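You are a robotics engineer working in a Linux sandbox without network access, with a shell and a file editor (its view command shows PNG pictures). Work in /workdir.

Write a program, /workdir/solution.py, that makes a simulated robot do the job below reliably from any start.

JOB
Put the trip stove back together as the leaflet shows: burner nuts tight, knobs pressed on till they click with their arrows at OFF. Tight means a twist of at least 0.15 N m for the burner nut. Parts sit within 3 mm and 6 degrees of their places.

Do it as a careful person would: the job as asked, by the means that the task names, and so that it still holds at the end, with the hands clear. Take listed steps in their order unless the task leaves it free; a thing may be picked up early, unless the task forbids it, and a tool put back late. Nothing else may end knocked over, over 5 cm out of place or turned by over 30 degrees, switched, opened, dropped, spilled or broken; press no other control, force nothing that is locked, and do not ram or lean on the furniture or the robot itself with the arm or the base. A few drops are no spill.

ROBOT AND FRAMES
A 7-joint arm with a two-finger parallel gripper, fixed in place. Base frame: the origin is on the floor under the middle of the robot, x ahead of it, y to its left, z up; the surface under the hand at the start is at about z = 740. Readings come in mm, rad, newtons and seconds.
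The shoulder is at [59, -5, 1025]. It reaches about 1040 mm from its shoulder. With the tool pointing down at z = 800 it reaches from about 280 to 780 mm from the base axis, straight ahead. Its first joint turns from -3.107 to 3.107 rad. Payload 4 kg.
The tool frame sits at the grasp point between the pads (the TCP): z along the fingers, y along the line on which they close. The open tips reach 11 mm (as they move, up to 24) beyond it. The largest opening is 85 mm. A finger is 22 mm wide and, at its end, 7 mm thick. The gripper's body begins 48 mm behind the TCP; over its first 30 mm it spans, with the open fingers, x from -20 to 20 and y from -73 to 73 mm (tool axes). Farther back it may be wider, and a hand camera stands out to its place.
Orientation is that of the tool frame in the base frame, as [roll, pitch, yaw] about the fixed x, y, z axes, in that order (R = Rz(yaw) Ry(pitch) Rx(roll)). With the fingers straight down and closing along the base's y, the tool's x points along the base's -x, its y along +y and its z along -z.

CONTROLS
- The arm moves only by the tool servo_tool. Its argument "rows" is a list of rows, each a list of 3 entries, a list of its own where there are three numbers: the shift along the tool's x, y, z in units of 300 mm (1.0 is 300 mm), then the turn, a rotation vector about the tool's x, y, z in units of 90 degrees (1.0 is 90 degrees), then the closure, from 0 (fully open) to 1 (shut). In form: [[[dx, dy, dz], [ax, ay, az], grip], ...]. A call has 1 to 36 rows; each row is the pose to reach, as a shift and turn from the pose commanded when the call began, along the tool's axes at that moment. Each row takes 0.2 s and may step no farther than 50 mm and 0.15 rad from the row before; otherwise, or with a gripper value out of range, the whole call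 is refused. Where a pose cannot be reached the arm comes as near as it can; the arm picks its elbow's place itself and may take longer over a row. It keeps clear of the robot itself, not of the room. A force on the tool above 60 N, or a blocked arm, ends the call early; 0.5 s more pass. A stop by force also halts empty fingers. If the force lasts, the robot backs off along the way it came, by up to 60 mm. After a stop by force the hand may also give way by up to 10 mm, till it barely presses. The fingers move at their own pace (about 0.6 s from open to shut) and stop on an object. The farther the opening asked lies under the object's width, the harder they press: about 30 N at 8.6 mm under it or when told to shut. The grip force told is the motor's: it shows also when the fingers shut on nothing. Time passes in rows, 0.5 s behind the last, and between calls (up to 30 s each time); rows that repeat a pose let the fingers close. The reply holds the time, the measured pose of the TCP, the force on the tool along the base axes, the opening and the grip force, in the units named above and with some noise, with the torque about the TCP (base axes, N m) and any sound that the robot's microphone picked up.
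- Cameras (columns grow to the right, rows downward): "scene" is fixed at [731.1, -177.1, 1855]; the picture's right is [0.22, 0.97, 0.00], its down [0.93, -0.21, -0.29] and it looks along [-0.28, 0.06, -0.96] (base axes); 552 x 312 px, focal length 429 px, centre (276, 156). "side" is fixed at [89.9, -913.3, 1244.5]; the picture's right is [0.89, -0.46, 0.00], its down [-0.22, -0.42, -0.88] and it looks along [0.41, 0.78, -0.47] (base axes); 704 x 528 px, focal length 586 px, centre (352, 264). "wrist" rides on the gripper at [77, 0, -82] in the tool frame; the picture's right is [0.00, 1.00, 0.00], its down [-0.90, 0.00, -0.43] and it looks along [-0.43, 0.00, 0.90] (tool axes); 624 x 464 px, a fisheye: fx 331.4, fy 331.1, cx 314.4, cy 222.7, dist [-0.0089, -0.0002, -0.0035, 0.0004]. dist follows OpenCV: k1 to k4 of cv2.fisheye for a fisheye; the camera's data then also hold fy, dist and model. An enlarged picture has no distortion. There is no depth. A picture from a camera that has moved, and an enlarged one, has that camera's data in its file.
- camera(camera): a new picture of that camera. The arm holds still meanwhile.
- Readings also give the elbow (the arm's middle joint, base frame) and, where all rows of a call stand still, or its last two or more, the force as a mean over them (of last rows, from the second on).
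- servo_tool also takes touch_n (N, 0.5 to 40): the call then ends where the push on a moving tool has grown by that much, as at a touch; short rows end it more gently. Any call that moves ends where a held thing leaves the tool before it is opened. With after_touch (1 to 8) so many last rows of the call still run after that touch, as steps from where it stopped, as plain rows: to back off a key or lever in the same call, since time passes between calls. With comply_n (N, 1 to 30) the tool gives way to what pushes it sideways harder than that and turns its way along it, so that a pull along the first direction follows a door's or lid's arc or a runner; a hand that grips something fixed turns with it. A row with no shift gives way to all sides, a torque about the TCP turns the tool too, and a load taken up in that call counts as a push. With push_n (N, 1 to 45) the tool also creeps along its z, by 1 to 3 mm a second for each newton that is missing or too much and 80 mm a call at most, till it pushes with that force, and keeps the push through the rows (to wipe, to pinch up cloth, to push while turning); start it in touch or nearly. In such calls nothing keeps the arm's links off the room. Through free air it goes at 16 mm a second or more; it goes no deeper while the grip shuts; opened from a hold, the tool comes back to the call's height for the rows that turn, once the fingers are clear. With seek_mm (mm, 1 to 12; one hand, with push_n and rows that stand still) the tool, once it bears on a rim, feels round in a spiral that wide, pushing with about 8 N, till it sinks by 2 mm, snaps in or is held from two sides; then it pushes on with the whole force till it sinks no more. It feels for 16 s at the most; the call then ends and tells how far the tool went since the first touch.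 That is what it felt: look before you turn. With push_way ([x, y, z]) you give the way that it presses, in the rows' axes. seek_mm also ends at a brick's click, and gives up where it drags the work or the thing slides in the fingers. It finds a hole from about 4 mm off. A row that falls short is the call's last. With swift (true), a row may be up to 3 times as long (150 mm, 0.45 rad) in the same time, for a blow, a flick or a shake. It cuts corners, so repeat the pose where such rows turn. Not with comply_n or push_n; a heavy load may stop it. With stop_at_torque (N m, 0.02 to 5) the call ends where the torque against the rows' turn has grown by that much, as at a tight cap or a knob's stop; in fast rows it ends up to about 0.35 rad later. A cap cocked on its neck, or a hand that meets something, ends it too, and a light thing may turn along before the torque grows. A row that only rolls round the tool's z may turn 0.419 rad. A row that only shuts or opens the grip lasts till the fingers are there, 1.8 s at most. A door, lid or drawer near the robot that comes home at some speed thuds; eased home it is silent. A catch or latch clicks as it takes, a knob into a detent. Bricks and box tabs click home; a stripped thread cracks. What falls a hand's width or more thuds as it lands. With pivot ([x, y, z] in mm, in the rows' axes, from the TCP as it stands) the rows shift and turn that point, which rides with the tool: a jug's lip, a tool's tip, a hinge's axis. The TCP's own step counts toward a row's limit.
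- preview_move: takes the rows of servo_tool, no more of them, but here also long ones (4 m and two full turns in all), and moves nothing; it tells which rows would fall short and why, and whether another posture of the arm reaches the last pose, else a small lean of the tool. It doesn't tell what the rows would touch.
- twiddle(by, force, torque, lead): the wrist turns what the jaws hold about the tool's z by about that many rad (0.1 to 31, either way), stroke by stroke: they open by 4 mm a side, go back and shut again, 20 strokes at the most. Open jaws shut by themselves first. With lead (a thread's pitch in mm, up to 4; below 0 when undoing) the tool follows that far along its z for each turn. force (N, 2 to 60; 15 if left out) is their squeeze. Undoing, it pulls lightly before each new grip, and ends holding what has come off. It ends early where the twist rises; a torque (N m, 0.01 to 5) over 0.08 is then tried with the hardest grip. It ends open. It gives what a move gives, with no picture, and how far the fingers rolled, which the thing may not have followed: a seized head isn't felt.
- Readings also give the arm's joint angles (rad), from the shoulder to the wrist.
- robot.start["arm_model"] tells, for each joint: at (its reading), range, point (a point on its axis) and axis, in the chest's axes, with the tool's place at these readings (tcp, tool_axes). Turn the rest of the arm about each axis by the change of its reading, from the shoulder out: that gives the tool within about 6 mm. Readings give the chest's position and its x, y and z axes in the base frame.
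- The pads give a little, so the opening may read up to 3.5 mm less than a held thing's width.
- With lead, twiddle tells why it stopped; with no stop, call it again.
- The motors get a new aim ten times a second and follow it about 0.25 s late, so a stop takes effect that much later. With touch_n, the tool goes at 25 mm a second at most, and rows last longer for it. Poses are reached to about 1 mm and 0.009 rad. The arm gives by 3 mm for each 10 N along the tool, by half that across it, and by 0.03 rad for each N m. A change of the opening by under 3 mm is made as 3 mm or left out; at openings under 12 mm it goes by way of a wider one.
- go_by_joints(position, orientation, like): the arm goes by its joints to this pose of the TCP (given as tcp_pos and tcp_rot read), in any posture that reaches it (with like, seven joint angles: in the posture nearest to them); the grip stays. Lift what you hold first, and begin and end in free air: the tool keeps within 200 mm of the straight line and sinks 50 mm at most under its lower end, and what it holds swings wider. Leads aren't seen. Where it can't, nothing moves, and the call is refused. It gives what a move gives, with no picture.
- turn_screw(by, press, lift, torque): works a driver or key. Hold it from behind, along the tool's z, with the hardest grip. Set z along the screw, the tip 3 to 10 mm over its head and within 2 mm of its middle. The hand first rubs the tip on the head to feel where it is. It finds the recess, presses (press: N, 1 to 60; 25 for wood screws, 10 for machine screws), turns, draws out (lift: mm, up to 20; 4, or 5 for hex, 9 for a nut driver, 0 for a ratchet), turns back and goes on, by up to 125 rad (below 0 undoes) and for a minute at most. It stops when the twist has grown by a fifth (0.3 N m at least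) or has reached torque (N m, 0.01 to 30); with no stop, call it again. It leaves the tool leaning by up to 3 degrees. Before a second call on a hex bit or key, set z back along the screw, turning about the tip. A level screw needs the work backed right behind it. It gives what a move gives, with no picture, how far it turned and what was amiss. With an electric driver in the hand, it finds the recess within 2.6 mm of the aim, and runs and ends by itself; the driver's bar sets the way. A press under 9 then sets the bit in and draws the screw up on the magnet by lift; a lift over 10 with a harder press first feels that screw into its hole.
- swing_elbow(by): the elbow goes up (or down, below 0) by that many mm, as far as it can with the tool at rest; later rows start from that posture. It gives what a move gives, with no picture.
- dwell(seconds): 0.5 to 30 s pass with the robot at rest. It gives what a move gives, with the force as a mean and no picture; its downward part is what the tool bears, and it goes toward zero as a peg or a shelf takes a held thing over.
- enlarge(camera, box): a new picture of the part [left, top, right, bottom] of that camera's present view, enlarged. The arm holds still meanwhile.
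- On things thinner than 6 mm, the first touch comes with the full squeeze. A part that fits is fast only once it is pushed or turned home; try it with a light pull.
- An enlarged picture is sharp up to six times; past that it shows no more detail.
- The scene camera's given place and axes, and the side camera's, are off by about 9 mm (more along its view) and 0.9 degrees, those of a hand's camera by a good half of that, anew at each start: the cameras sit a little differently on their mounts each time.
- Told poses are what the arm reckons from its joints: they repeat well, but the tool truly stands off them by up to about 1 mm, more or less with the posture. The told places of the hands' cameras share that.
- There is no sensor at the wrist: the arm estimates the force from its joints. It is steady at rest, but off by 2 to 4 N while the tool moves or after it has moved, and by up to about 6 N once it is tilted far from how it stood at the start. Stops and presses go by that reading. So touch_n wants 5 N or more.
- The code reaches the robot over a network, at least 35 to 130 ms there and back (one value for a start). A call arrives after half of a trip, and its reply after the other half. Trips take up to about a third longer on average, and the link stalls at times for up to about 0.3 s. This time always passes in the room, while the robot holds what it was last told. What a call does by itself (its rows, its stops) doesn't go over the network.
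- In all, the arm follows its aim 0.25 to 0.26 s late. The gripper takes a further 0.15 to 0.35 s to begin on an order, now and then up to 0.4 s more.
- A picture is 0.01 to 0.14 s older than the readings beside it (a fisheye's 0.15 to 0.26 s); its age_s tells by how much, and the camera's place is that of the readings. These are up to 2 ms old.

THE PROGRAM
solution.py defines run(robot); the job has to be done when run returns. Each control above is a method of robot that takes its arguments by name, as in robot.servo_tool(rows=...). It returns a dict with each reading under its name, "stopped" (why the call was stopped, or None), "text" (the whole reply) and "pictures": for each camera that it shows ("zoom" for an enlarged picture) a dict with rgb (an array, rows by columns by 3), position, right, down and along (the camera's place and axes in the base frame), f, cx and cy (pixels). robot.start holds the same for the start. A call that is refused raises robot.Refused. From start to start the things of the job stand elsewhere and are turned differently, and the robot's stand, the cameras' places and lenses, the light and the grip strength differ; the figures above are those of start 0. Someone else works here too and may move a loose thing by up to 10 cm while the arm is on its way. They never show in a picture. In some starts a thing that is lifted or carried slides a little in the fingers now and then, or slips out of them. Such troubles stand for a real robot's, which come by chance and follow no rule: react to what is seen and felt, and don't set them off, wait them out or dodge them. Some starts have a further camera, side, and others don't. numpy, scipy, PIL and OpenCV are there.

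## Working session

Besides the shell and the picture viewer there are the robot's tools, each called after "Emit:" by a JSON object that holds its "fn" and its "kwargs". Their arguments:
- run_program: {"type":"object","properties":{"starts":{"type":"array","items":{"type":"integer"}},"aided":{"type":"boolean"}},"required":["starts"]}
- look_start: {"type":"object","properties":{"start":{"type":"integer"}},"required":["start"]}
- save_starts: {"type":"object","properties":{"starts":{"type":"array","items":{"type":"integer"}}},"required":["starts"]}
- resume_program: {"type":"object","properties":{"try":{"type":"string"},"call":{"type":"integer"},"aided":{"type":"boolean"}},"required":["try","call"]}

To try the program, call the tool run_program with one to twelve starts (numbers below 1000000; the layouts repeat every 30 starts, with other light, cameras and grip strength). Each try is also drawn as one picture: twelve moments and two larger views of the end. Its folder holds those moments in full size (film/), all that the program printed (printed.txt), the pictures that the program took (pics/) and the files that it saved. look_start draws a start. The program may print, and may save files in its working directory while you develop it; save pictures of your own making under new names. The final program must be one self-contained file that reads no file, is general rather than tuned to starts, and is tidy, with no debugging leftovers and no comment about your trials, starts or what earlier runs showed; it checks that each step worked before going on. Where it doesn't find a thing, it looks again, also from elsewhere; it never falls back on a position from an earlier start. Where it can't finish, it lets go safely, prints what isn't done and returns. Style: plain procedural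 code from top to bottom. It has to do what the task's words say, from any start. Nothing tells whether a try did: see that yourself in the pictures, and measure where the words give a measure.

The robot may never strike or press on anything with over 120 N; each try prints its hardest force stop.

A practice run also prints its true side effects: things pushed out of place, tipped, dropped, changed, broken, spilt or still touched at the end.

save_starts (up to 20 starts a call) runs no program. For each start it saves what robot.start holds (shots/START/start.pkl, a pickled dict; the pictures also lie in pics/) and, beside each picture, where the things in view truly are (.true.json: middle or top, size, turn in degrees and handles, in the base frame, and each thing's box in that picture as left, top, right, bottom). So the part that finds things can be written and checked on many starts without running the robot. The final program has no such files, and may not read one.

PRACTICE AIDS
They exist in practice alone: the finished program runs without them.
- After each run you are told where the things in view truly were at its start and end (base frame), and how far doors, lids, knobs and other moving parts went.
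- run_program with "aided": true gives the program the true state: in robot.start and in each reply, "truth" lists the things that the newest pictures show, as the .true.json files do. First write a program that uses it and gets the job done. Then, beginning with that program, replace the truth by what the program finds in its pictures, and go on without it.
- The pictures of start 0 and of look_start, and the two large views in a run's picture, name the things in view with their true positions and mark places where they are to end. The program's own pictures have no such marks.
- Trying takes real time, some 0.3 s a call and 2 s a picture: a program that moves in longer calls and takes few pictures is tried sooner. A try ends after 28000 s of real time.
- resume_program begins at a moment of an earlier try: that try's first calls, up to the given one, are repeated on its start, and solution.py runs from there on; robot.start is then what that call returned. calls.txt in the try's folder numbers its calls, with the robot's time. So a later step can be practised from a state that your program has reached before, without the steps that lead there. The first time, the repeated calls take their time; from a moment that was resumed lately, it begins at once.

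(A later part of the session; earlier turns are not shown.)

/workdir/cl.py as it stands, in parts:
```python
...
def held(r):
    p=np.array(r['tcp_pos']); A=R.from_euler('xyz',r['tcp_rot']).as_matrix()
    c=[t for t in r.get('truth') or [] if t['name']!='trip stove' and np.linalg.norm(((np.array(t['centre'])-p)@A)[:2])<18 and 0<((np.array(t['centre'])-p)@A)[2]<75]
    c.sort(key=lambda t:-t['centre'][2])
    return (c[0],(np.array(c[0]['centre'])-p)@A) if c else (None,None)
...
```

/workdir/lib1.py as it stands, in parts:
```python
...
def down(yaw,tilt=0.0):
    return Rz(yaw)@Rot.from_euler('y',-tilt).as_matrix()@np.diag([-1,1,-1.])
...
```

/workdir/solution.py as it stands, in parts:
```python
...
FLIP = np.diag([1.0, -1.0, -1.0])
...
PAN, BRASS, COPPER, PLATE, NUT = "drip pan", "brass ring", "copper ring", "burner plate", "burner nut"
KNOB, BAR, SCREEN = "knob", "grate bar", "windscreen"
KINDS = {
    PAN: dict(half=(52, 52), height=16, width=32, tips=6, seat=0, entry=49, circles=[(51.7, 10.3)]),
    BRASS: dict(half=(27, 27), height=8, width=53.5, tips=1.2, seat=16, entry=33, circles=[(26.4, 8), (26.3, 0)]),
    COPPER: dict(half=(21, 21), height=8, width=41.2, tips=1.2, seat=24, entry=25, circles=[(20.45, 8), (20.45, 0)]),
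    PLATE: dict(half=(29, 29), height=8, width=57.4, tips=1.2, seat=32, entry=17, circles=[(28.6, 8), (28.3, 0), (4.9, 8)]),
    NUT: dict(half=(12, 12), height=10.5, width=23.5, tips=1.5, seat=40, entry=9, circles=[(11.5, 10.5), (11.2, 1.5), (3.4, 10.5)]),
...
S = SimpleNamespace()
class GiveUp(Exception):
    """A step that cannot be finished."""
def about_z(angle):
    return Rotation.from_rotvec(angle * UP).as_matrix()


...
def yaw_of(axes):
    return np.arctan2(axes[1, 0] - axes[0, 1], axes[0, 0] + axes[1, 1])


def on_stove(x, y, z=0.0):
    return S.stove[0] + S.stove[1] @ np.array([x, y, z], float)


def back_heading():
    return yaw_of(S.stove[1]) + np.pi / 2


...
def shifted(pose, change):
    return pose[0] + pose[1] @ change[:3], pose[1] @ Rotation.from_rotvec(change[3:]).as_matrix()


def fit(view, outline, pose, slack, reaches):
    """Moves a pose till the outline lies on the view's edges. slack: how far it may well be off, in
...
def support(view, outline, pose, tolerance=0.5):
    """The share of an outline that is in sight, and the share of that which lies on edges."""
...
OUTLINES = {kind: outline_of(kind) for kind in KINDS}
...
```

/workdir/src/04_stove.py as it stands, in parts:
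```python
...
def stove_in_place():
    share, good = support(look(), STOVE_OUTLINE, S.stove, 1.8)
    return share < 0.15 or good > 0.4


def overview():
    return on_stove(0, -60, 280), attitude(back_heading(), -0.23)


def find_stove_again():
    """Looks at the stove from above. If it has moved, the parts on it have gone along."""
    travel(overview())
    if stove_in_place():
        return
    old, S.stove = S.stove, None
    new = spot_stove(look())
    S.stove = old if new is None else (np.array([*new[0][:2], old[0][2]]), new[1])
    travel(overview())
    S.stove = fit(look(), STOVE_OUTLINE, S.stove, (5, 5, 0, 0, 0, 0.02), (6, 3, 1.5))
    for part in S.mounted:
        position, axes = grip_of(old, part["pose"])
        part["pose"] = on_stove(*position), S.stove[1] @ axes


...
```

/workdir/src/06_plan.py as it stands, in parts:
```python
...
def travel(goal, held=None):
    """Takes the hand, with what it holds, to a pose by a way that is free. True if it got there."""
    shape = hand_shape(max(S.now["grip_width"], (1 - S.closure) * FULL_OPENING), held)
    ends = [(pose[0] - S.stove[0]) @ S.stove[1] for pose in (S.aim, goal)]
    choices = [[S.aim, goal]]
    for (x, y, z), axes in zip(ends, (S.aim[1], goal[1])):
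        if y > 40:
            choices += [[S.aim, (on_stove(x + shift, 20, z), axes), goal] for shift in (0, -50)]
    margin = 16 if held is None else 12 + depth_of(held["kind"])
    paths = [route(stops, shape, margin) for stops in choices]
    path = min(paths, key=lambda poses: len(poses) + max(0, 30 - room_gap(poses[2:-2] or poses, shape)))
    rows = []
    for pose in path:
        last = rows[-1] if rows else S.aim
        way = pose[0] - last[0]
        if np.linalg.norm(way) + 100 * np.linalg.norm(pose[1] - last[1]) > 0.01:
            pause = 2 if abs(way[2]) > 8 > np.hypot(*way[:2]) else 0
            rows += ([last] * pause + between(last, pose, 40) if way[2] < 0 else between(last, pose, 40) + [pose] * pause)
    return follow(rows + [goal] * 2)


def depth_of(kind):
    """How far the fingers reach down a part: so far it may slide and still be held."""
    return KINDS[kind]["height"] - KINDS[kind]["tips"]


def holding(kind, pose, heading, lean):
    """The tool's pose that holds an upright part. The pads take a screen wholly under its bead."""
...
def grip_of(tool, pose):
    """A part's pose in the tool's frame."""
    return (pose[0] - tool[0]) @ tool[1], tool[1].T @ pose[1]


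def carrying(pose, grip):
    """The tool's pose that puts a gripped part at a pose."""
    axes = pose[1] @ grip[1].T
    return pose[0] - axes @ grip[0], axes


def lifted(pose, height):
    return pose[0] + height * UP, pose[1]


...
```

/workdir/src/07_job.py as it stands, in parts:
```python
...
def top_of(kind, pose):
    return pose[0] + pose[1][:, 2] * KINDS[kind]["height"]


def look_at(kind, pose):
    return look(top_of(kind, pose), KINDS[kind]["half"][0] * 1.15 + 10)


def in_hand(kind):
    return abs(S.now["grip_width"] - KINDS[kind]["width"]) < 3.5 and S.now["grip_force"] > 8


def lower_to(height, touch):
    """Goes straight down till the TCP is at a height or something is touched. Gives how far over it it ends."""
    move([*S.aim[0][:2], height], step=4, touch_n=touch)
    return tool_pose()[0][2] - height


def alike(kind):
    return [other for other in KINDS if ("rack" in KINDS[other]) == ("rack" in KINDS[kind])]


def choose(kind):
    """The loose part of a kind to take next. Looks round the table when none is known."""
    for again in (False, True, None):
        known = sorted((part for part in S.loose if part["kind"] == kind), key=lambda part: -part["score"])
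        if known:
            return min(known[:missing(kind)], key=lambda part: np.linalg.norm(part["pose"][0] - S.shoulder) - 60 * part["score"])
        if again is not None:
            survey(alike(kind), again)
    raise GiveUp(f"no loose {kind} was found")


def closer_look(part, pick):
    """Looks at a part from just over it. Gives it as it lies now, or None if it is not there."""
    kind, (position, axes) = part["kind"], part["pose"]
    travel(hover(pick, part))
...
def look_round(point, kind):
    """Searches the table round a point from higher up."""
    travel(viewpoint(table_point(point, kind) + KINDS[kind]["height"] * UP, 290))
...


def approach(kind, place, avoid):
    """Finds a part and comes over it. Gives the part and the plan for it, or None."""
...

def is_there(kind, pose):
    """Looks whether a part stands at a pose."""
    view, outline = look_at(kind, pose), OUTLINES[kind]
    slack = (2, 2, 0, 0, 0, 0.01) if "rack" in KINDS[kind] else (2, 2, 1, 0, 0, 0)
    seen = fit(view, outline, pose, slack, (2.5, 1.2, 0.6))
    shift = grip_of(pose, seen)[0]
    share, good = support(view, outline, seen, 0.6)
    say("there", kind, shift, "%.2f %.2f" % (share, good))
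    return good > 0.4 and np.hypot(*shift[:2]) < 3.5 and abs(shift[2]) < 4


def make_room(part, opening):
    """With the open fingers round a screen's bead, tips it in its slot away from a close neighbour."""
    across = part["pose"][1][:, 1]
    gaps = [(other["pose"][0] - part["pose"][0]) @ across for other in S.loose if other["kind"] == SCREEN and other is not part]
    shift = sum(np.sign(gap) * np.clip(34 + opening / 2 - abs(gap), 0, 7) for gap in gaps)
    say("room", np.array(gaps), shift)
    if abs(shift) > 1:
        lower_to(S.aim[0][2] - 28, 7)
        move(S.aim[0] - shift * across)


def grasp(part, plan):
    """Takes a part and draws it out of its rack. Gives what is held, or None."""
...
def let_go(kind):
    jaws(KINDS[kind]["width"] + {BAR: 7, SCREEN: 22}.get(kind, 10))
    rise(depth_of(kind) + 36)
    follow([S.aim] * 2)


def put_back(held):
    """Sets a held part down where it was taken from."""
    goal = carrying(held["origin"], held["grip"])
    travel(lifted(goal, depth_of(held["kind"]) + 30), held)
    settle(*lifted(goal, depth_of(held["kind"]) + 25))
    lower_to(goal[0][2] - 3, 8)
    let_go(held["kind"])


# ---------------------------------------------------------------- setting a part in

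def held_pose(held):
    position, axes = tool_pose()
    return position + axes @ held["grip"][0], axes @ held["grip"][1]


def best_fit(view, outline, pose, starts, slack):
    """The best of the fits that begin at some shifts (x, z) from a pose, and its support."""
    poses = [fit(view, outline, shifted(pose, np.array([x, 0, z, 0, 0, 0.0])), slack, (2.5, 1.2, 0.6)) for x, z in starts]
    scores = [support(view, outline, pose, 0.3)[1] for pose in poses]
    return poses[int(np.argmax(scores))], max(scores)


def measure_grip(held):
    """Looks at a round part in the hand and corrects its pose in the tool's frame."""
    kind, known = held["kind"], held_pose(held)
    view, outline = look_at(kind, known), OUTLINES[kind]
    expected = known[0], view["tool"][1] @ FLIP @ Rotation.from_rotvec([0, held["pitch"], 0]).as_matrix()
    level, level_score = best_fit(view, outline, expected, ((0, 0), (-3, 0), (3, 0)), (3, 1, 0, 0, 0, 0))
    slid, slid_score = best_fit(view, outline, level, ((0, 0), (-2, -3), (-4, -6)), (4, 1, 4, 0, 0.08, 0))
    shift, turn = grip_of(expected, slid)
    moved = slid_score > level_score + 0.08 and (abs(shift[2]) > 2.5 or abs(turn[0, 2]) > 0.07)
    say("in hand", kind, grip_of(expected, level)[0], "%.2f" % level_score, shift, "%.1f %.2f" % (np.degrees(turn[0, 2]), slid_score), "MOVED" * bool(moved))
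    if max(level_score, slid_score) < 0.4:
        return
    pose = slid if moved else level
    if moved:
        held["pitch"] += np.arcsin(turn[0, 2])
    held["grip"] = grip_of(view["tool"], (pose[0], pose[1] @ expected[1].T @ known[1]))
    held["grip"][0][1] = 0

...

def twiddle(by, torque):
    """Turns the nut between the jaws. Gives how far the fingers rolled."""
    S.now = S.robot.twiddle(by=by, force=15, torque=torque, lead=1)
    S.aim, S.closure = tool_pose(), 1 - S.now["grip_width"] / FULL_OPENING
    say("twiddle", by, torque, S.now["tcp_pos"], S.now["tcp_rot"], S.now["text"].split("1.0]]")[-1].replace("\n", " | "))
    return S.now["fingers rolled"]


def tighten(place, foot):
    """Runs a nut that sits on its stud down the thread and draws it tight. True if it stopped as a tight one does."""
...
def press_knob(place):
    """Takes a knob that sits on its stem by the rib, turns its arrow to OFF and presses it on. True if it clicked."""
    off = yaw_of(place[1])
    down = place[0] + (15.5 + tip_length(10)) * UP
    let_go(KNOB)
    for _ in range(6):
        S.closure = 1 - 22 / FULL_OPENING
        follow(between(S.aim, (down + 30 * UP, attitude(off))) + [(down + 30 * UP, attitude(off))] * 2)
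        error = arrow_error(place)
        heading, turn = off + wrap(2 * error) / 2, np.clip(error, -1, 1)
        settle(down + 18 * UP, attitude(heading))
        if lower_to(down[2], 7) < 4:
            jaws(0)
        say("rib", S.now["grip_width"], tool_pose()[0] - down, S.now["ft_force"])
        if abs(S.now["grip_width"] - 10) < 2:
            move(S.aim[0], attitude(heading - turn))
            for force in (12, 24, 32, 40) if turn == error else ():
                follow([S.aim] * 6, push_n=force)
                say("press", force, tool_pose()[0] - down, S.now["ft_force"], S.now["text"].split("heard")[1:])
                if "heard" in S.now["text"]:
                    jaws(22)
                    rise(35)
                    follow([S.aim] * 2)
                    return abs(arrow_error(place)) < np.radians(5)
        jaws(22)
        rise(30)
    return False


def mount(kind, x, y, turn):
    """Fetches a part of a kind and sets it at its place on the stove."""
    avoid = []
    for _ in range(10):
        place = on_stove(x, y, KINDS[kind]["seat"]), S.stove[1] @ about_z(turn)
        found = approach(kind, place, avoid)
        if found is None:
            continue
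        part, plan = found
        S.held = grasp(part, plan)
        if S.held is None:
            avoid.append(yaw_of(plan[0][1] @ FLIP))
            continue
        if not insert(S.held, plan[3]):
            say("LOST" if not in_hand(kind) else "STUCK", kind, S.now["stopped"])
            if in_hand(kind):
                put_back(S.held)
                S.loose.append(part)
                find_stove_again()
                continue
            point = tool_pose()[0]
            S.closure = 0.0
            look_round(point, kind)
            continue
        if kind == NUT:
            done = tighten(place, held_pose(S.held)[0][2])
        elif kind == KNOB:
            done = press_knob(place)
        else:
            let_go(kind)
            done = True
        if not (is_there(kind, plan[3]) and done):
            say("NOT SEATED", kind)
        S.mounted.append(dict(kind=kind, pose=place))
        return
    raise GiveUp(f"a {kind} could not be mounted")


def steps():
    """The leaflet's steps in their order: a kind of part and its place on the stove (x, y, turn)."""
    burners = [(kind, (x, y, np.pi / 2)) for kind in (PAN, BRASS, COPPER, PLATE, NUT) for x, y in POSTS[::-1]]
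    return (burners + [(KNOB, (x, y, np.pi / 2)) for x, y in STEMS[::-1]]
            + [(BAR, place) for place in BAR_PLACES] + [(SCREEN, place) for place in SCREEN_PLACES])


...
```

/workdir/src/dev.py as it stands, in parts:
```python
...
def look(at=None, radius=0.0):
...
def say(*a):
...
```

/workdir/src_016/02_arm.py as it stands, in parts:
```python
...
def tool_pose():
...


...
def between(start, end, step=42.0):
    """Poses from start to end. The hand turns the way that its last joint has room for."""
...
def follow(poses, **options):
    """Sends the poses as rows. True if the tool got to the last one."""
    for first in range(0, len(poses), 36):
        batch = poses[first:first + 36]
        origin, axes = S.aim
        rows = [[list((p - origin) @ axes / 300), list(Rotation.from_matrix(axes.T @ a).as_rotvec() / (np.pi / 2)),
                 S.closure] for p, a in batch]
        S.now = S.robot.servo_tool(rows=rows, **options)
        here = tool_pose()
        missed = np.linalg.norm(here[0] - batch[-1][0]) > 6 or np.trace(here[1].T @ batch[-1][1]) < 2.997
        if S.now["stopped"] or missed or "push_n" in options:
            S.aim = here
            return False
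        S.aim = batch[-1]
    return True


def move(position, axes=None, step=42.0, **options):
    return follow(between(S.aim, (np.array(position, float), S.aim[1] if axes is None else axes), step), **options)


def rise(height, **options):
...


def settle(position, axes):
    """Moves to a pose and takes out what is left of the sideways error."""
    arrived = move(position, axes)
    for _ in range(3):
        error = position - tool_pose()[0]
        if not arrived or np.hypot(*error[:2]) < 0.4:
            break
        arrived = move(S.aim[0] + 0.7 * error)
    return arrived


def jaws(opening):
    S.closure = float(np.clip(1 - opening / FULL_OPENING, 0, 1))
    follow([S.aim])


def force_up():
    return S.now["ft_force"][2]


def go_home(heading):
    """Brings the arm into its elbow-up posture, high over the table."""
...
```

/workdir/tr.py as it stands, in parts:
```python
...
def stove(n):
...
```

```bash
cd /workdir && python3 - <<'EOF'
p='src/02_arm.py'; s=open(p).read()
a=s.index('        here = tool_pose()\n        missed'); b=s.index('def move(')
s=s[:a]+'''        S.aim = tool_pose() if S.now["stopped"] else batch[-1]
        if S.now["stopped"]:
            return False
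    return True


def pause():
    follow([S.aim] * 2)


def catch_up():
    """At rest in free air: takes over the tool's place if it is not where the aim was reckoned to be."""
    astray = np.linalg.norm(tool_pose()[0] - S.aim[0]) > 3
    if astray:
        S.aim = tool_pose()[0], S.aim[1]
    return astray


'''+s[b:]
a=s.index('def settle('); b=s.index('def jaws(')
s=s[:a]+'''def lower_to(height, touch):
    """Goes straight down till the TCP is at a height or something is touched. Gives how far over it it ends."""
    position, axes = S.aim
    if not move([*position[:2], height], step=4, touch_n=touch) and "line" in S.now["stopped"]:
        S.aim = np.array([*position[:2], tool_pose()[0][2]]), axes
    return tool_pose()[0][2] - height


def settle(position, axes, point=(0, 0, 0)):
    """Moves to a pose in free air and takes out what is left of the error at a point of the tool's frame."""
    arrived = move(position, axes)
    for _ in range(4):
        here = tool_pose()
        turn = Rotation.from_matrix(axes @ here[1].T).as_rotvec()
        mend = Rotation.from_rotvec(0.7 * turn * (abs(turn) > 0.007) * np.any(point)).as_matrix()
        error = position + axes @ point - here[0] - mend @ here[1] @ point
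        if not arrived or np.hypot(*error[:2]) < 0.45 and abs(error[2]) < 1.5 and np.allclose(mend, np.eye(3)):
            break
        arrived = move(S.aim[0] + 0.7 * error, mend @ S.aim[1])
    if arrived:
        S.aim = np.array(position, float), S.aim[1]


'''+s[b:]
s=s.replace('''def force_up():
    return S.now["ft_force"][2]


''','')
s=s.replace('''        move(position, axes)
    follow([S.aim])''','''        move(position, axes)
    pause()''')
open(p,'w').write(s)

p='src/06_plan.py'; s=open(p).read()
s=s.replace('''            pause = 2 if abs(way[2]) > 8 > np.hypot(*way[:2]) else 0
            rows += ([last] * pause + between(last, pose, 40) if way[2] < 0 else between(last, pose, 40) + [pose] * pause)
    return follow(rows + [goal] * 2)
''','''            rest = 2 if abs(way[2]) > 8 > np.hypot(*way[:2]) else 0
            rows += [last] * rest + between(last, pose, 40) if way[2] < 0 else between(last, pose, 40) + [pose] * rest
    arrived = follow(rows + [goal] * 2)
    if arrived and catch_up():
        arrived = follow(between(S.aim, goal) + [goal])
    return arrived
''')
open(p,'w').write(s)

p='src/04_stove.py'; s=open(p).read()
s=s.replace('''def find_stove_again():
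    """Looks at the stove from above. If it has moved, the parts on it have gone along."""
    travel(overview())
''','''def find_stove_again(held):
    """Looks at the stove from above. If it has moved, the parts on it have gone along."""
    travel(overview(), held)
''').replace('''    travel(overview())
    S.stove = fit''','''    travel(overview(), held)
    S.stove = fit''')
open(p,'w').write(s)

p='src/07_job.py'; s=open(p).read()
a=s.index('def lower_to('); b=s.index('def alike(')
s=s[:a]+s[b:]
s=s.replace("follow([S.aim] * 2)","pause()")
a=s.index('def is_there('); b=s.index('def make_room(')
s=s[:a]+'''def best_fit(view, outline, pose, starts, slack, tolerance):
    """The best of the fits that begin at some shifts from a pose, and its support."""
    poses = [fit(view, outline, shifted(pose, np.r_[start, 0, 0, 0.0]), slack, (2.5, 1.2, 0.6)) for start in starts]
    scores = [support(view, outline, pose, tolerance)[1] for pose in poses]
    return poses[int(np.argmax(scores))], max(scores)


def is_there(kind, pose):
    """Looks whether a part stands at a pose. A screen may lean in its slot."""
    leans = (0, -3, 3) if kind == SCREEN else (0,)
    slack = (2, 2, 0, 0, 0, 0.01) if "rack" in KINDS[kind] else (2, 2, 1, 0, 0, 0)
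    seen, score = best_fit(look_at(kind, pose), OUTLINES[kind], pose, [(0, y, 0) for y in leans], slack, 0.6)
    shift = grip_of(pose, seen)[0]
    say("there", kind, shift, "%.2f" % score)
    return score > 0.4 and (abs(shift) < [3, 3 + max(leans), 4]).all()


'''+s[b:]
a=s.index('def put_back('); b=s.index('def twiddle(')
s=s[:a]+'''def put_back(held):
    """Sets a held part down where it was taken from, feeling for the slot of a rack."""
    kind, (position, axes) = held["kind"], held["origin"]
    for y in (0, 3.5, -3.5, 0) if kind == SCREEN else (0,):
        goal = carrying((position + y * axes[:, 1], axes), held["grip"])
        travel(lifted(goal, depth_of(kind) + 30), held)
        settle(*lifted(goal, depth_of(kind) + 25))
        if lower_to(goal[0][2] - 3, 8) < 7:
            break
    let_go(kind)


# ---------------------------------------------------------------- setting a part in

def held_pose(held):
    position, axes = tool_pose()
    return position + axes @ held["grip"][0], axes @ held["grip"][1]


def measure_round(held):
    """Looks at a round part in the hand and corrects its pose in the tool's frame."""
    kind, known = held["kind"], held_pose(held)
    view, outline = look_at(kind, known), OUTLINES[kind]
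    expected = known[0], view["tool"][1] @ FLIP @ Rotation.from_rotvec([0, held["pitch"], 0]).as_matrix()
    level, level_score = best_fit(view, outline, expected, [(0, 0, 0), (-3, 0, 0), (3, 0, 0)], (3, 1, 0, 0, 0, 0), 0.3)
    slid, slid_score = best_fit(view, outline, level, [(0, 0, 0), (-2, 0, -3), (-4, 0, -6)], (4, 1, 4, 0, 0.08, 0), 0.3)
    shift, turn = grip_of(expected, slid)
    moved = slid_score > level_score + 0.08 and (abs(shift[2]) > 2.5 or abs(turn[0, 2]) > 0.07)
    say("in hand", kind, grip_of(expected, level)[0], "%.2f" % level_score, shift, "%.1f %.2f" % (np.degrees(turn[0, 2]), slid_score), "MOVED" * bool(moved))
    if max(level_score, slid_score) < 0.4:
        return
    pose = slid if moved else level
    if moved:
        held["pitch"] += np.arcsin(turn[0, 2])
    held["grip"] = grip_of(view["tool"], (pose[0], pose[1] @ expected[1].T @ known[1]))
    held["grip"][0][1] = 0


def measure_end(held, starts):
    """Looks where the end of a held bar or screen is and corrects its pose in the tool's frame."""
    kind, known = held["kind"], held_pose(held)
    outline, forward = OUTLINES[kind], np.sign(held["grip"][1][0, 0])
    end = outline[outline[:, 0] * forward > KINDS[kind]["half"][0] - 18]
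    view = look(top_of(kind, known) + forward * KINDS[kind]["half"][0] * known[1][:, 0], 25)
    pose, score = best_fit(view, end, known, [(x, 0, 0) for x in starts], (2, 1, 0, 0, 0, 0), 0.4)
    say("end", kind, grip_of(known, pose)[0], "%.2f" % score)
    if score > 0.6:
        held["grip"][0][0] = grip_of(view["tool"], pose)[0][0]


def grip_anew(held):
    """Stands a bar or a screen on the bare top between the burners and takes it again, which levels it
    and takes out a slide."""
    kind, heading = held["kind"], back_heading()
    spot = on_stove(0, -15), about_z(heading if held["grip"][1][0, 0] > 0 else heading + np.pi)
    goal = carrying(spot, held["grip"])
    if not travel(lifted(goal, depth_of(kind) + 14), held):
        return
    gap = lower_to(goal[0][2] - 5, 16)
    if not in_hand(kind):
        return
    move([*S.aim[0][:2], tool_pose()[0][2] - 0.5])
    jaws(KINDS[kind]["width"] + 6)
    lower_to(holding(kind, spot, heading, -held["pitch"])[0][2], 7)
    jaws(0)
    pause()
    old = held["grip"][0].copy()
    held["grip"][0][2] += (held_pose(held)[0][2] - spot[0][2]) / np.cos(held["pitch"])
    measure_end(held, (0, -4, 4, -8, 8))
    say("stood gap %.1f" % gap, old, held["grip"][0], S.now["grip_width"])


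def insert(held, placed):
    """Lowers a held part on to its place, which is given in the stove's frame. True once it is down."""
    kind, racked = held["kind"], "rack" in KINDS[held["kind"]]
    entry = KINDS[kind]["entry"]
    for attempt, offset in enumerate([(0, 0), (0, 0), (1.4, 0), (-1.4, 0), (0, 1.6), (0, -1.6), (0, 0)]):
        if racked and (attempt or kind == SCREEN and S.now["grip_width"] > 4.5 or dev_force(kind, attempt)):
            grip_anew(held)
        aim = on_stove(*(placed[0] + placed[1] @ [*offset, 0])), S.stove[1] @ placed[1]
        arrived = in_hand(kind) and travel(lifted(carrying(aim, held["grip"]), entry + depth_of(kind) + 8), held)
        if not in_hand(kind):
            return False
        if not (arrived and stove_in_place()):
            say("ASTRAY", arrived, S.now["stopped"])
            find_stove_again(held)
            continue
        measure_end(held, (0,)) if racked else measure_round(held)
        goal = carrying(aim, held["grip"])
        if racked:
            move(*lifted(goal, entry + depth_of(kind) + 6))
            lower_to(goal[0][2] + entry + 8, 7)
        if not S.now["stopped"]:
            settle(*lifted(goal, entry + (8 if racked else depth_of(kind) + 6)), held["grip"][0] * racked)
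            say("settled", grip_of(aim, held_pose(held))[0], np.degrees(Rotation.from_matrix(grip_of(aim, held_pose(held))[1]).as_rotvec()))
            lower_to(goal[0][2] - 4, 12 if racked else 8)
        gap = tool_pose()[0][2] - goal[0][2]
        say("insert", kind, offset, "gap %.1f" % gap, (tool_pose()[0] - goal[0])[:2], S.now["ft_force"], S.now["grip_width"], (S.now["stopped"] or "")[:20])
        if kind == NUT and 7.5 < gap < 14 and in_hand(kind):
            follow([S.aim] * 4, push_n=10, seek_mm=4)
            gap = tool_pose()[0][2] - goal[0][2]
            say("seek", "gap %.1f" % gap, (tool_pose()[0] - goal[0])[:2], S.now["stopped"])
        if not in_hand(kind):
            return False
        if gap < {NUT: 7.5, BAR: 2.5, SCREEN: 2.5}.get(kind, 5):
            return True
        rise(entry + 10, step=10)
    return False


'''+s[b:]
s=s.replace('''                    rise(35)
                    pause()
''','''                    rise(45)
                    pause()
                    catch_up()
''')
s=s.replace('''        jaws(22)
        rise(30)
    return False''','''        jaws(22)
        rise(45)
        pause()
        catch_up()
    return False''')
a=s.index('def mount('); b=s.index('def steps(')
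s=s[:a]+'''def mount(kind, x, y, turn):
    """Fetches a part of a kind and sets it at its place on the stove."""
    def place():
        return on_stove(x, y, KINDS[kind]["seat"]), S.stove[1] @ about_z(turn)

    avoid = []
    for _ in range(10):
        found = approach(kind, place(), avoid)
        if found is None:
            continue
        part, plan = found
        S.held = grasp(part, plan)
        if S.held is None:
            avoid.append(yaw_of(plan[0][1] @ FLIP))
            continue
        if not insert(S.held, grip_of(S.stove, plan[3])):
            say("LOST" if not in_hand(kind) else "STUCK", kind, S.now["stopped"])
            if in_hand(kind):
                put_back(S.held)
            point = tool_pose()[0]
            S.closure = 0.0
            look_round(point, kind)
            continue
        if kind == NUT:
            done = tighten(place(), held_pose(S.held)[0][2])
        elif kind == KNOB:
            done = press_knob(place())
        else:
            let_go(kind)
            done = True
        if not (is_there(kind, place()) and done):
            say("NOT SEATED", kind)
        S.mounted.append(dict(kind=kind, pose=place()))
        return
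    raise GiveUp(f"a {kind} could not be mounted")


'''+s[b:]
open(p,'w').write(s)
EOF
cat > src/t3.py <<'EOF'
def dev_steps(s):
    return [s[0], s[2], s[4], s[6], s[8], s[10], s[12], s[16], s[17], s[18], s[19]]
def dev_force(kind, attempt):
    return attempt == 0 and sum(p["kind"] == kind for p in S.mounted) == (0 if kind == BAR else 2)
EOF
cat src/0*.py src/dev.py src/t3.py > solution.py; python3 -c "import solution"
```

```text
(no output)
```

Emit:
{"fn": "run_program", "kwargs": {"starts": [6,1], "aided": true}}

```text
start 6: the program ran to its end; ended at 656 s after 296 calls; force stops 0; side effects: none; picture: runs/018_start6/film.png
truly, at the start (base frame, mm): trip stove middle [527.0, -65.0, 792.0], turned -91.0 degrees; drip pan middle [330.0, 260.0, 748.0], turned -103.0 degrees; brass flame ring middle [627.0, 424.0, 744.0], turned -106.0 degrees; copper simmer ring middle [476.0, 365.0, 744.0], turned 101.0 degrees; copper simmer ring middle [633.0, 223.0, 744.0], turned -172.0 degrees; black burner plate middle [341.0, -48.0, 744.0], turned -81.0 degrees; brass flame ring middle [348.0, 376.0, 744.0], turned 106.0 degrees; black burner plate middle [317.0, -215.0, 744.0], turned 72.0 degrees; drip pan middle [473.0, 249.0, 748.0], turned -90.0 degrees; iron grate bar middle [360.0, -332.0, 779.0], turned -90.0 degrees; iron grate bar middle [360.0, -374.0, 779.0], turned -90.0 degrees; green windscreen middle [521.0, -400.0, 802.0], turned -90.0 degrees; green windscreen middle [475.0, -400.0, 802.0], turned -90.0 degrees; iron grate bar middle [360.0, -416.0, 779.0], turned -90.0 degrees; iron grate bar middle [360.0, -458.0, 779.0], turned -90.0 degrees; green windscreen middle [601.0, -400.0, 802.0], turned -90.0 degrees
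truly, at the end (base frame, mm): trip stove middle [527.0, -65.0, 792.0], turned -91.0 degrees; drip pan middle [540.0, -153.0, 803.0], turned -104.0 degrees; brass flame ring middle [627.0, 424.0, 744.0], turned -106.0 degrees; copper simmer ring middle [539.0, -152.0, 823.0], turned 99.0 degrees; copper simmer ring middle [633.0, 223.0, 744.0], turned -172.0 degrees; black burner plate middle [539.0, -152.0, 831.0], turned -83.0 degrees; brass flame ring middle [539.0, -153.0, 815.0], turned 104.0 degrees; black burner plate middle [317.0, -215.0, 744.0], turned 72.0 degrees; drip pan middle [473.0, 249.0, 748.0], turned -90.0 degrees; iron grate bar middle [544.0, 82.0, 826.0], turned -91.0 degrees; iron grate bar middle [360.0, -374.0, 779.0], turned -90.0 degrees; green windscreen middle [642.0, 38.0, 849.0], turned -91.0 degrees; green windscreen middle [541.0, 143.0, 849.0], turned -1.0 degrees; iron grate bar middle [360.0, -416.0, 779.0], turned -90.0 degrees; iron grate bar middle [360.0, -458.0, 779.0], turned -90.0 degrees; green windscreen middle [533.0, -256.0, 849.0], turned -1.0 degrees

start 1: the program ran to its end; ended at 675 s after 310 calls; force stops 0; side effects: none; picture: runs/018_start1/film.png
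truly, at the start (base frame, mm): trip stove middle [502.0, -15.0, 792.0], turned -93.0 degrees; drip pan middle [327.0, 287.0, 748.0], turned -95.0 degrees; brass flame ring middle [311.0, 435.0, 744.0], turned 24.0 degrees; copper simmer ring middle [492.0, 436.0, 744.0], turned 48.0 degrees; copper simmer ring middle [386.0, 434.0, 744.0], turned 91.0 degrees; black burner plate middle [287.0, -155.0, 744.0], turned -139.0 degrees; brass flame ring middle [683.0, 276.0, 744.0], turned 133.0 degrees; black burner plate middle [280.0, -23.0, 744.0], turned 61.0 degrees; drip pan middle [468.0, 319.0, 748.0], turned -87.0 degrees; iron grate bar middle [360.0, -282.0, 779.0], turned -90.0 degrees; iron grate bar middle [360.0, -324.0, 779.0], turned -90.0 degrees; green windscreen middle [521.0, -350.0, 802.0], turned -90.0 degrees; green windscreen middle [475.0, -350.0, 802.0], turned -90.0 degrees; iron grate bar middle [360.0, -366.0, 779.0], turned -90.0 degrees; iron grate bar middle [360.0, -408.0, 779.0], turned -90.0 degrees; green windscreen middle [601.0, -350.0, 802.0], turned -90.0 degrees
truly, at the end (base frame, mm): trip stove middle [502.0, -15.0, 792.0], turned -93.0 degrees; drip pan middle [512.0, -102.0, 803.0], turned -65.0 degrees; brass flame ring middle [511.0, -103.0, 815.0], turned 23.0 degrees; copper simmer ring middle [492.0, 436.0, 744.0], turned 48.0 degrees; copper simmer ring middle [511.0, -102.0, 823.0], turned 95.0 degrees; black burner plate middle [287.0, -155.0, 744.0], turned -139.0 degrees; brass flame ring middle [683.0, 276.0, 744.0], turned 133.0 degrees; black burner plate middle [511.0, -102.0, 831.0], turned 60.0 degrees; drip pan middle [468.0, 319.0, 748.0], turned -87.0 degrees; iron grate bar middle [525.0, 132.0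, 826.0], turned -94.0 degrees; iron grate bar middle [360.0, -324.0, 779.0], turned -90.0 degrees; green windscreen middle [621.0, 84.0, 849.0], turned -94.0 degrees; green windscreen middle [524.0, 190.0, 849.0], turned -3.0 degrees; iron grate bar middle [360.0, -366.0, 779.0], turned -90.0 degrees; iron grate bar middle [360.0, -408.0, 779.0], turned -90.0 degrees; green windscreen middle [501.0, -207.0, 849.0], turned -3.0 degrees
```

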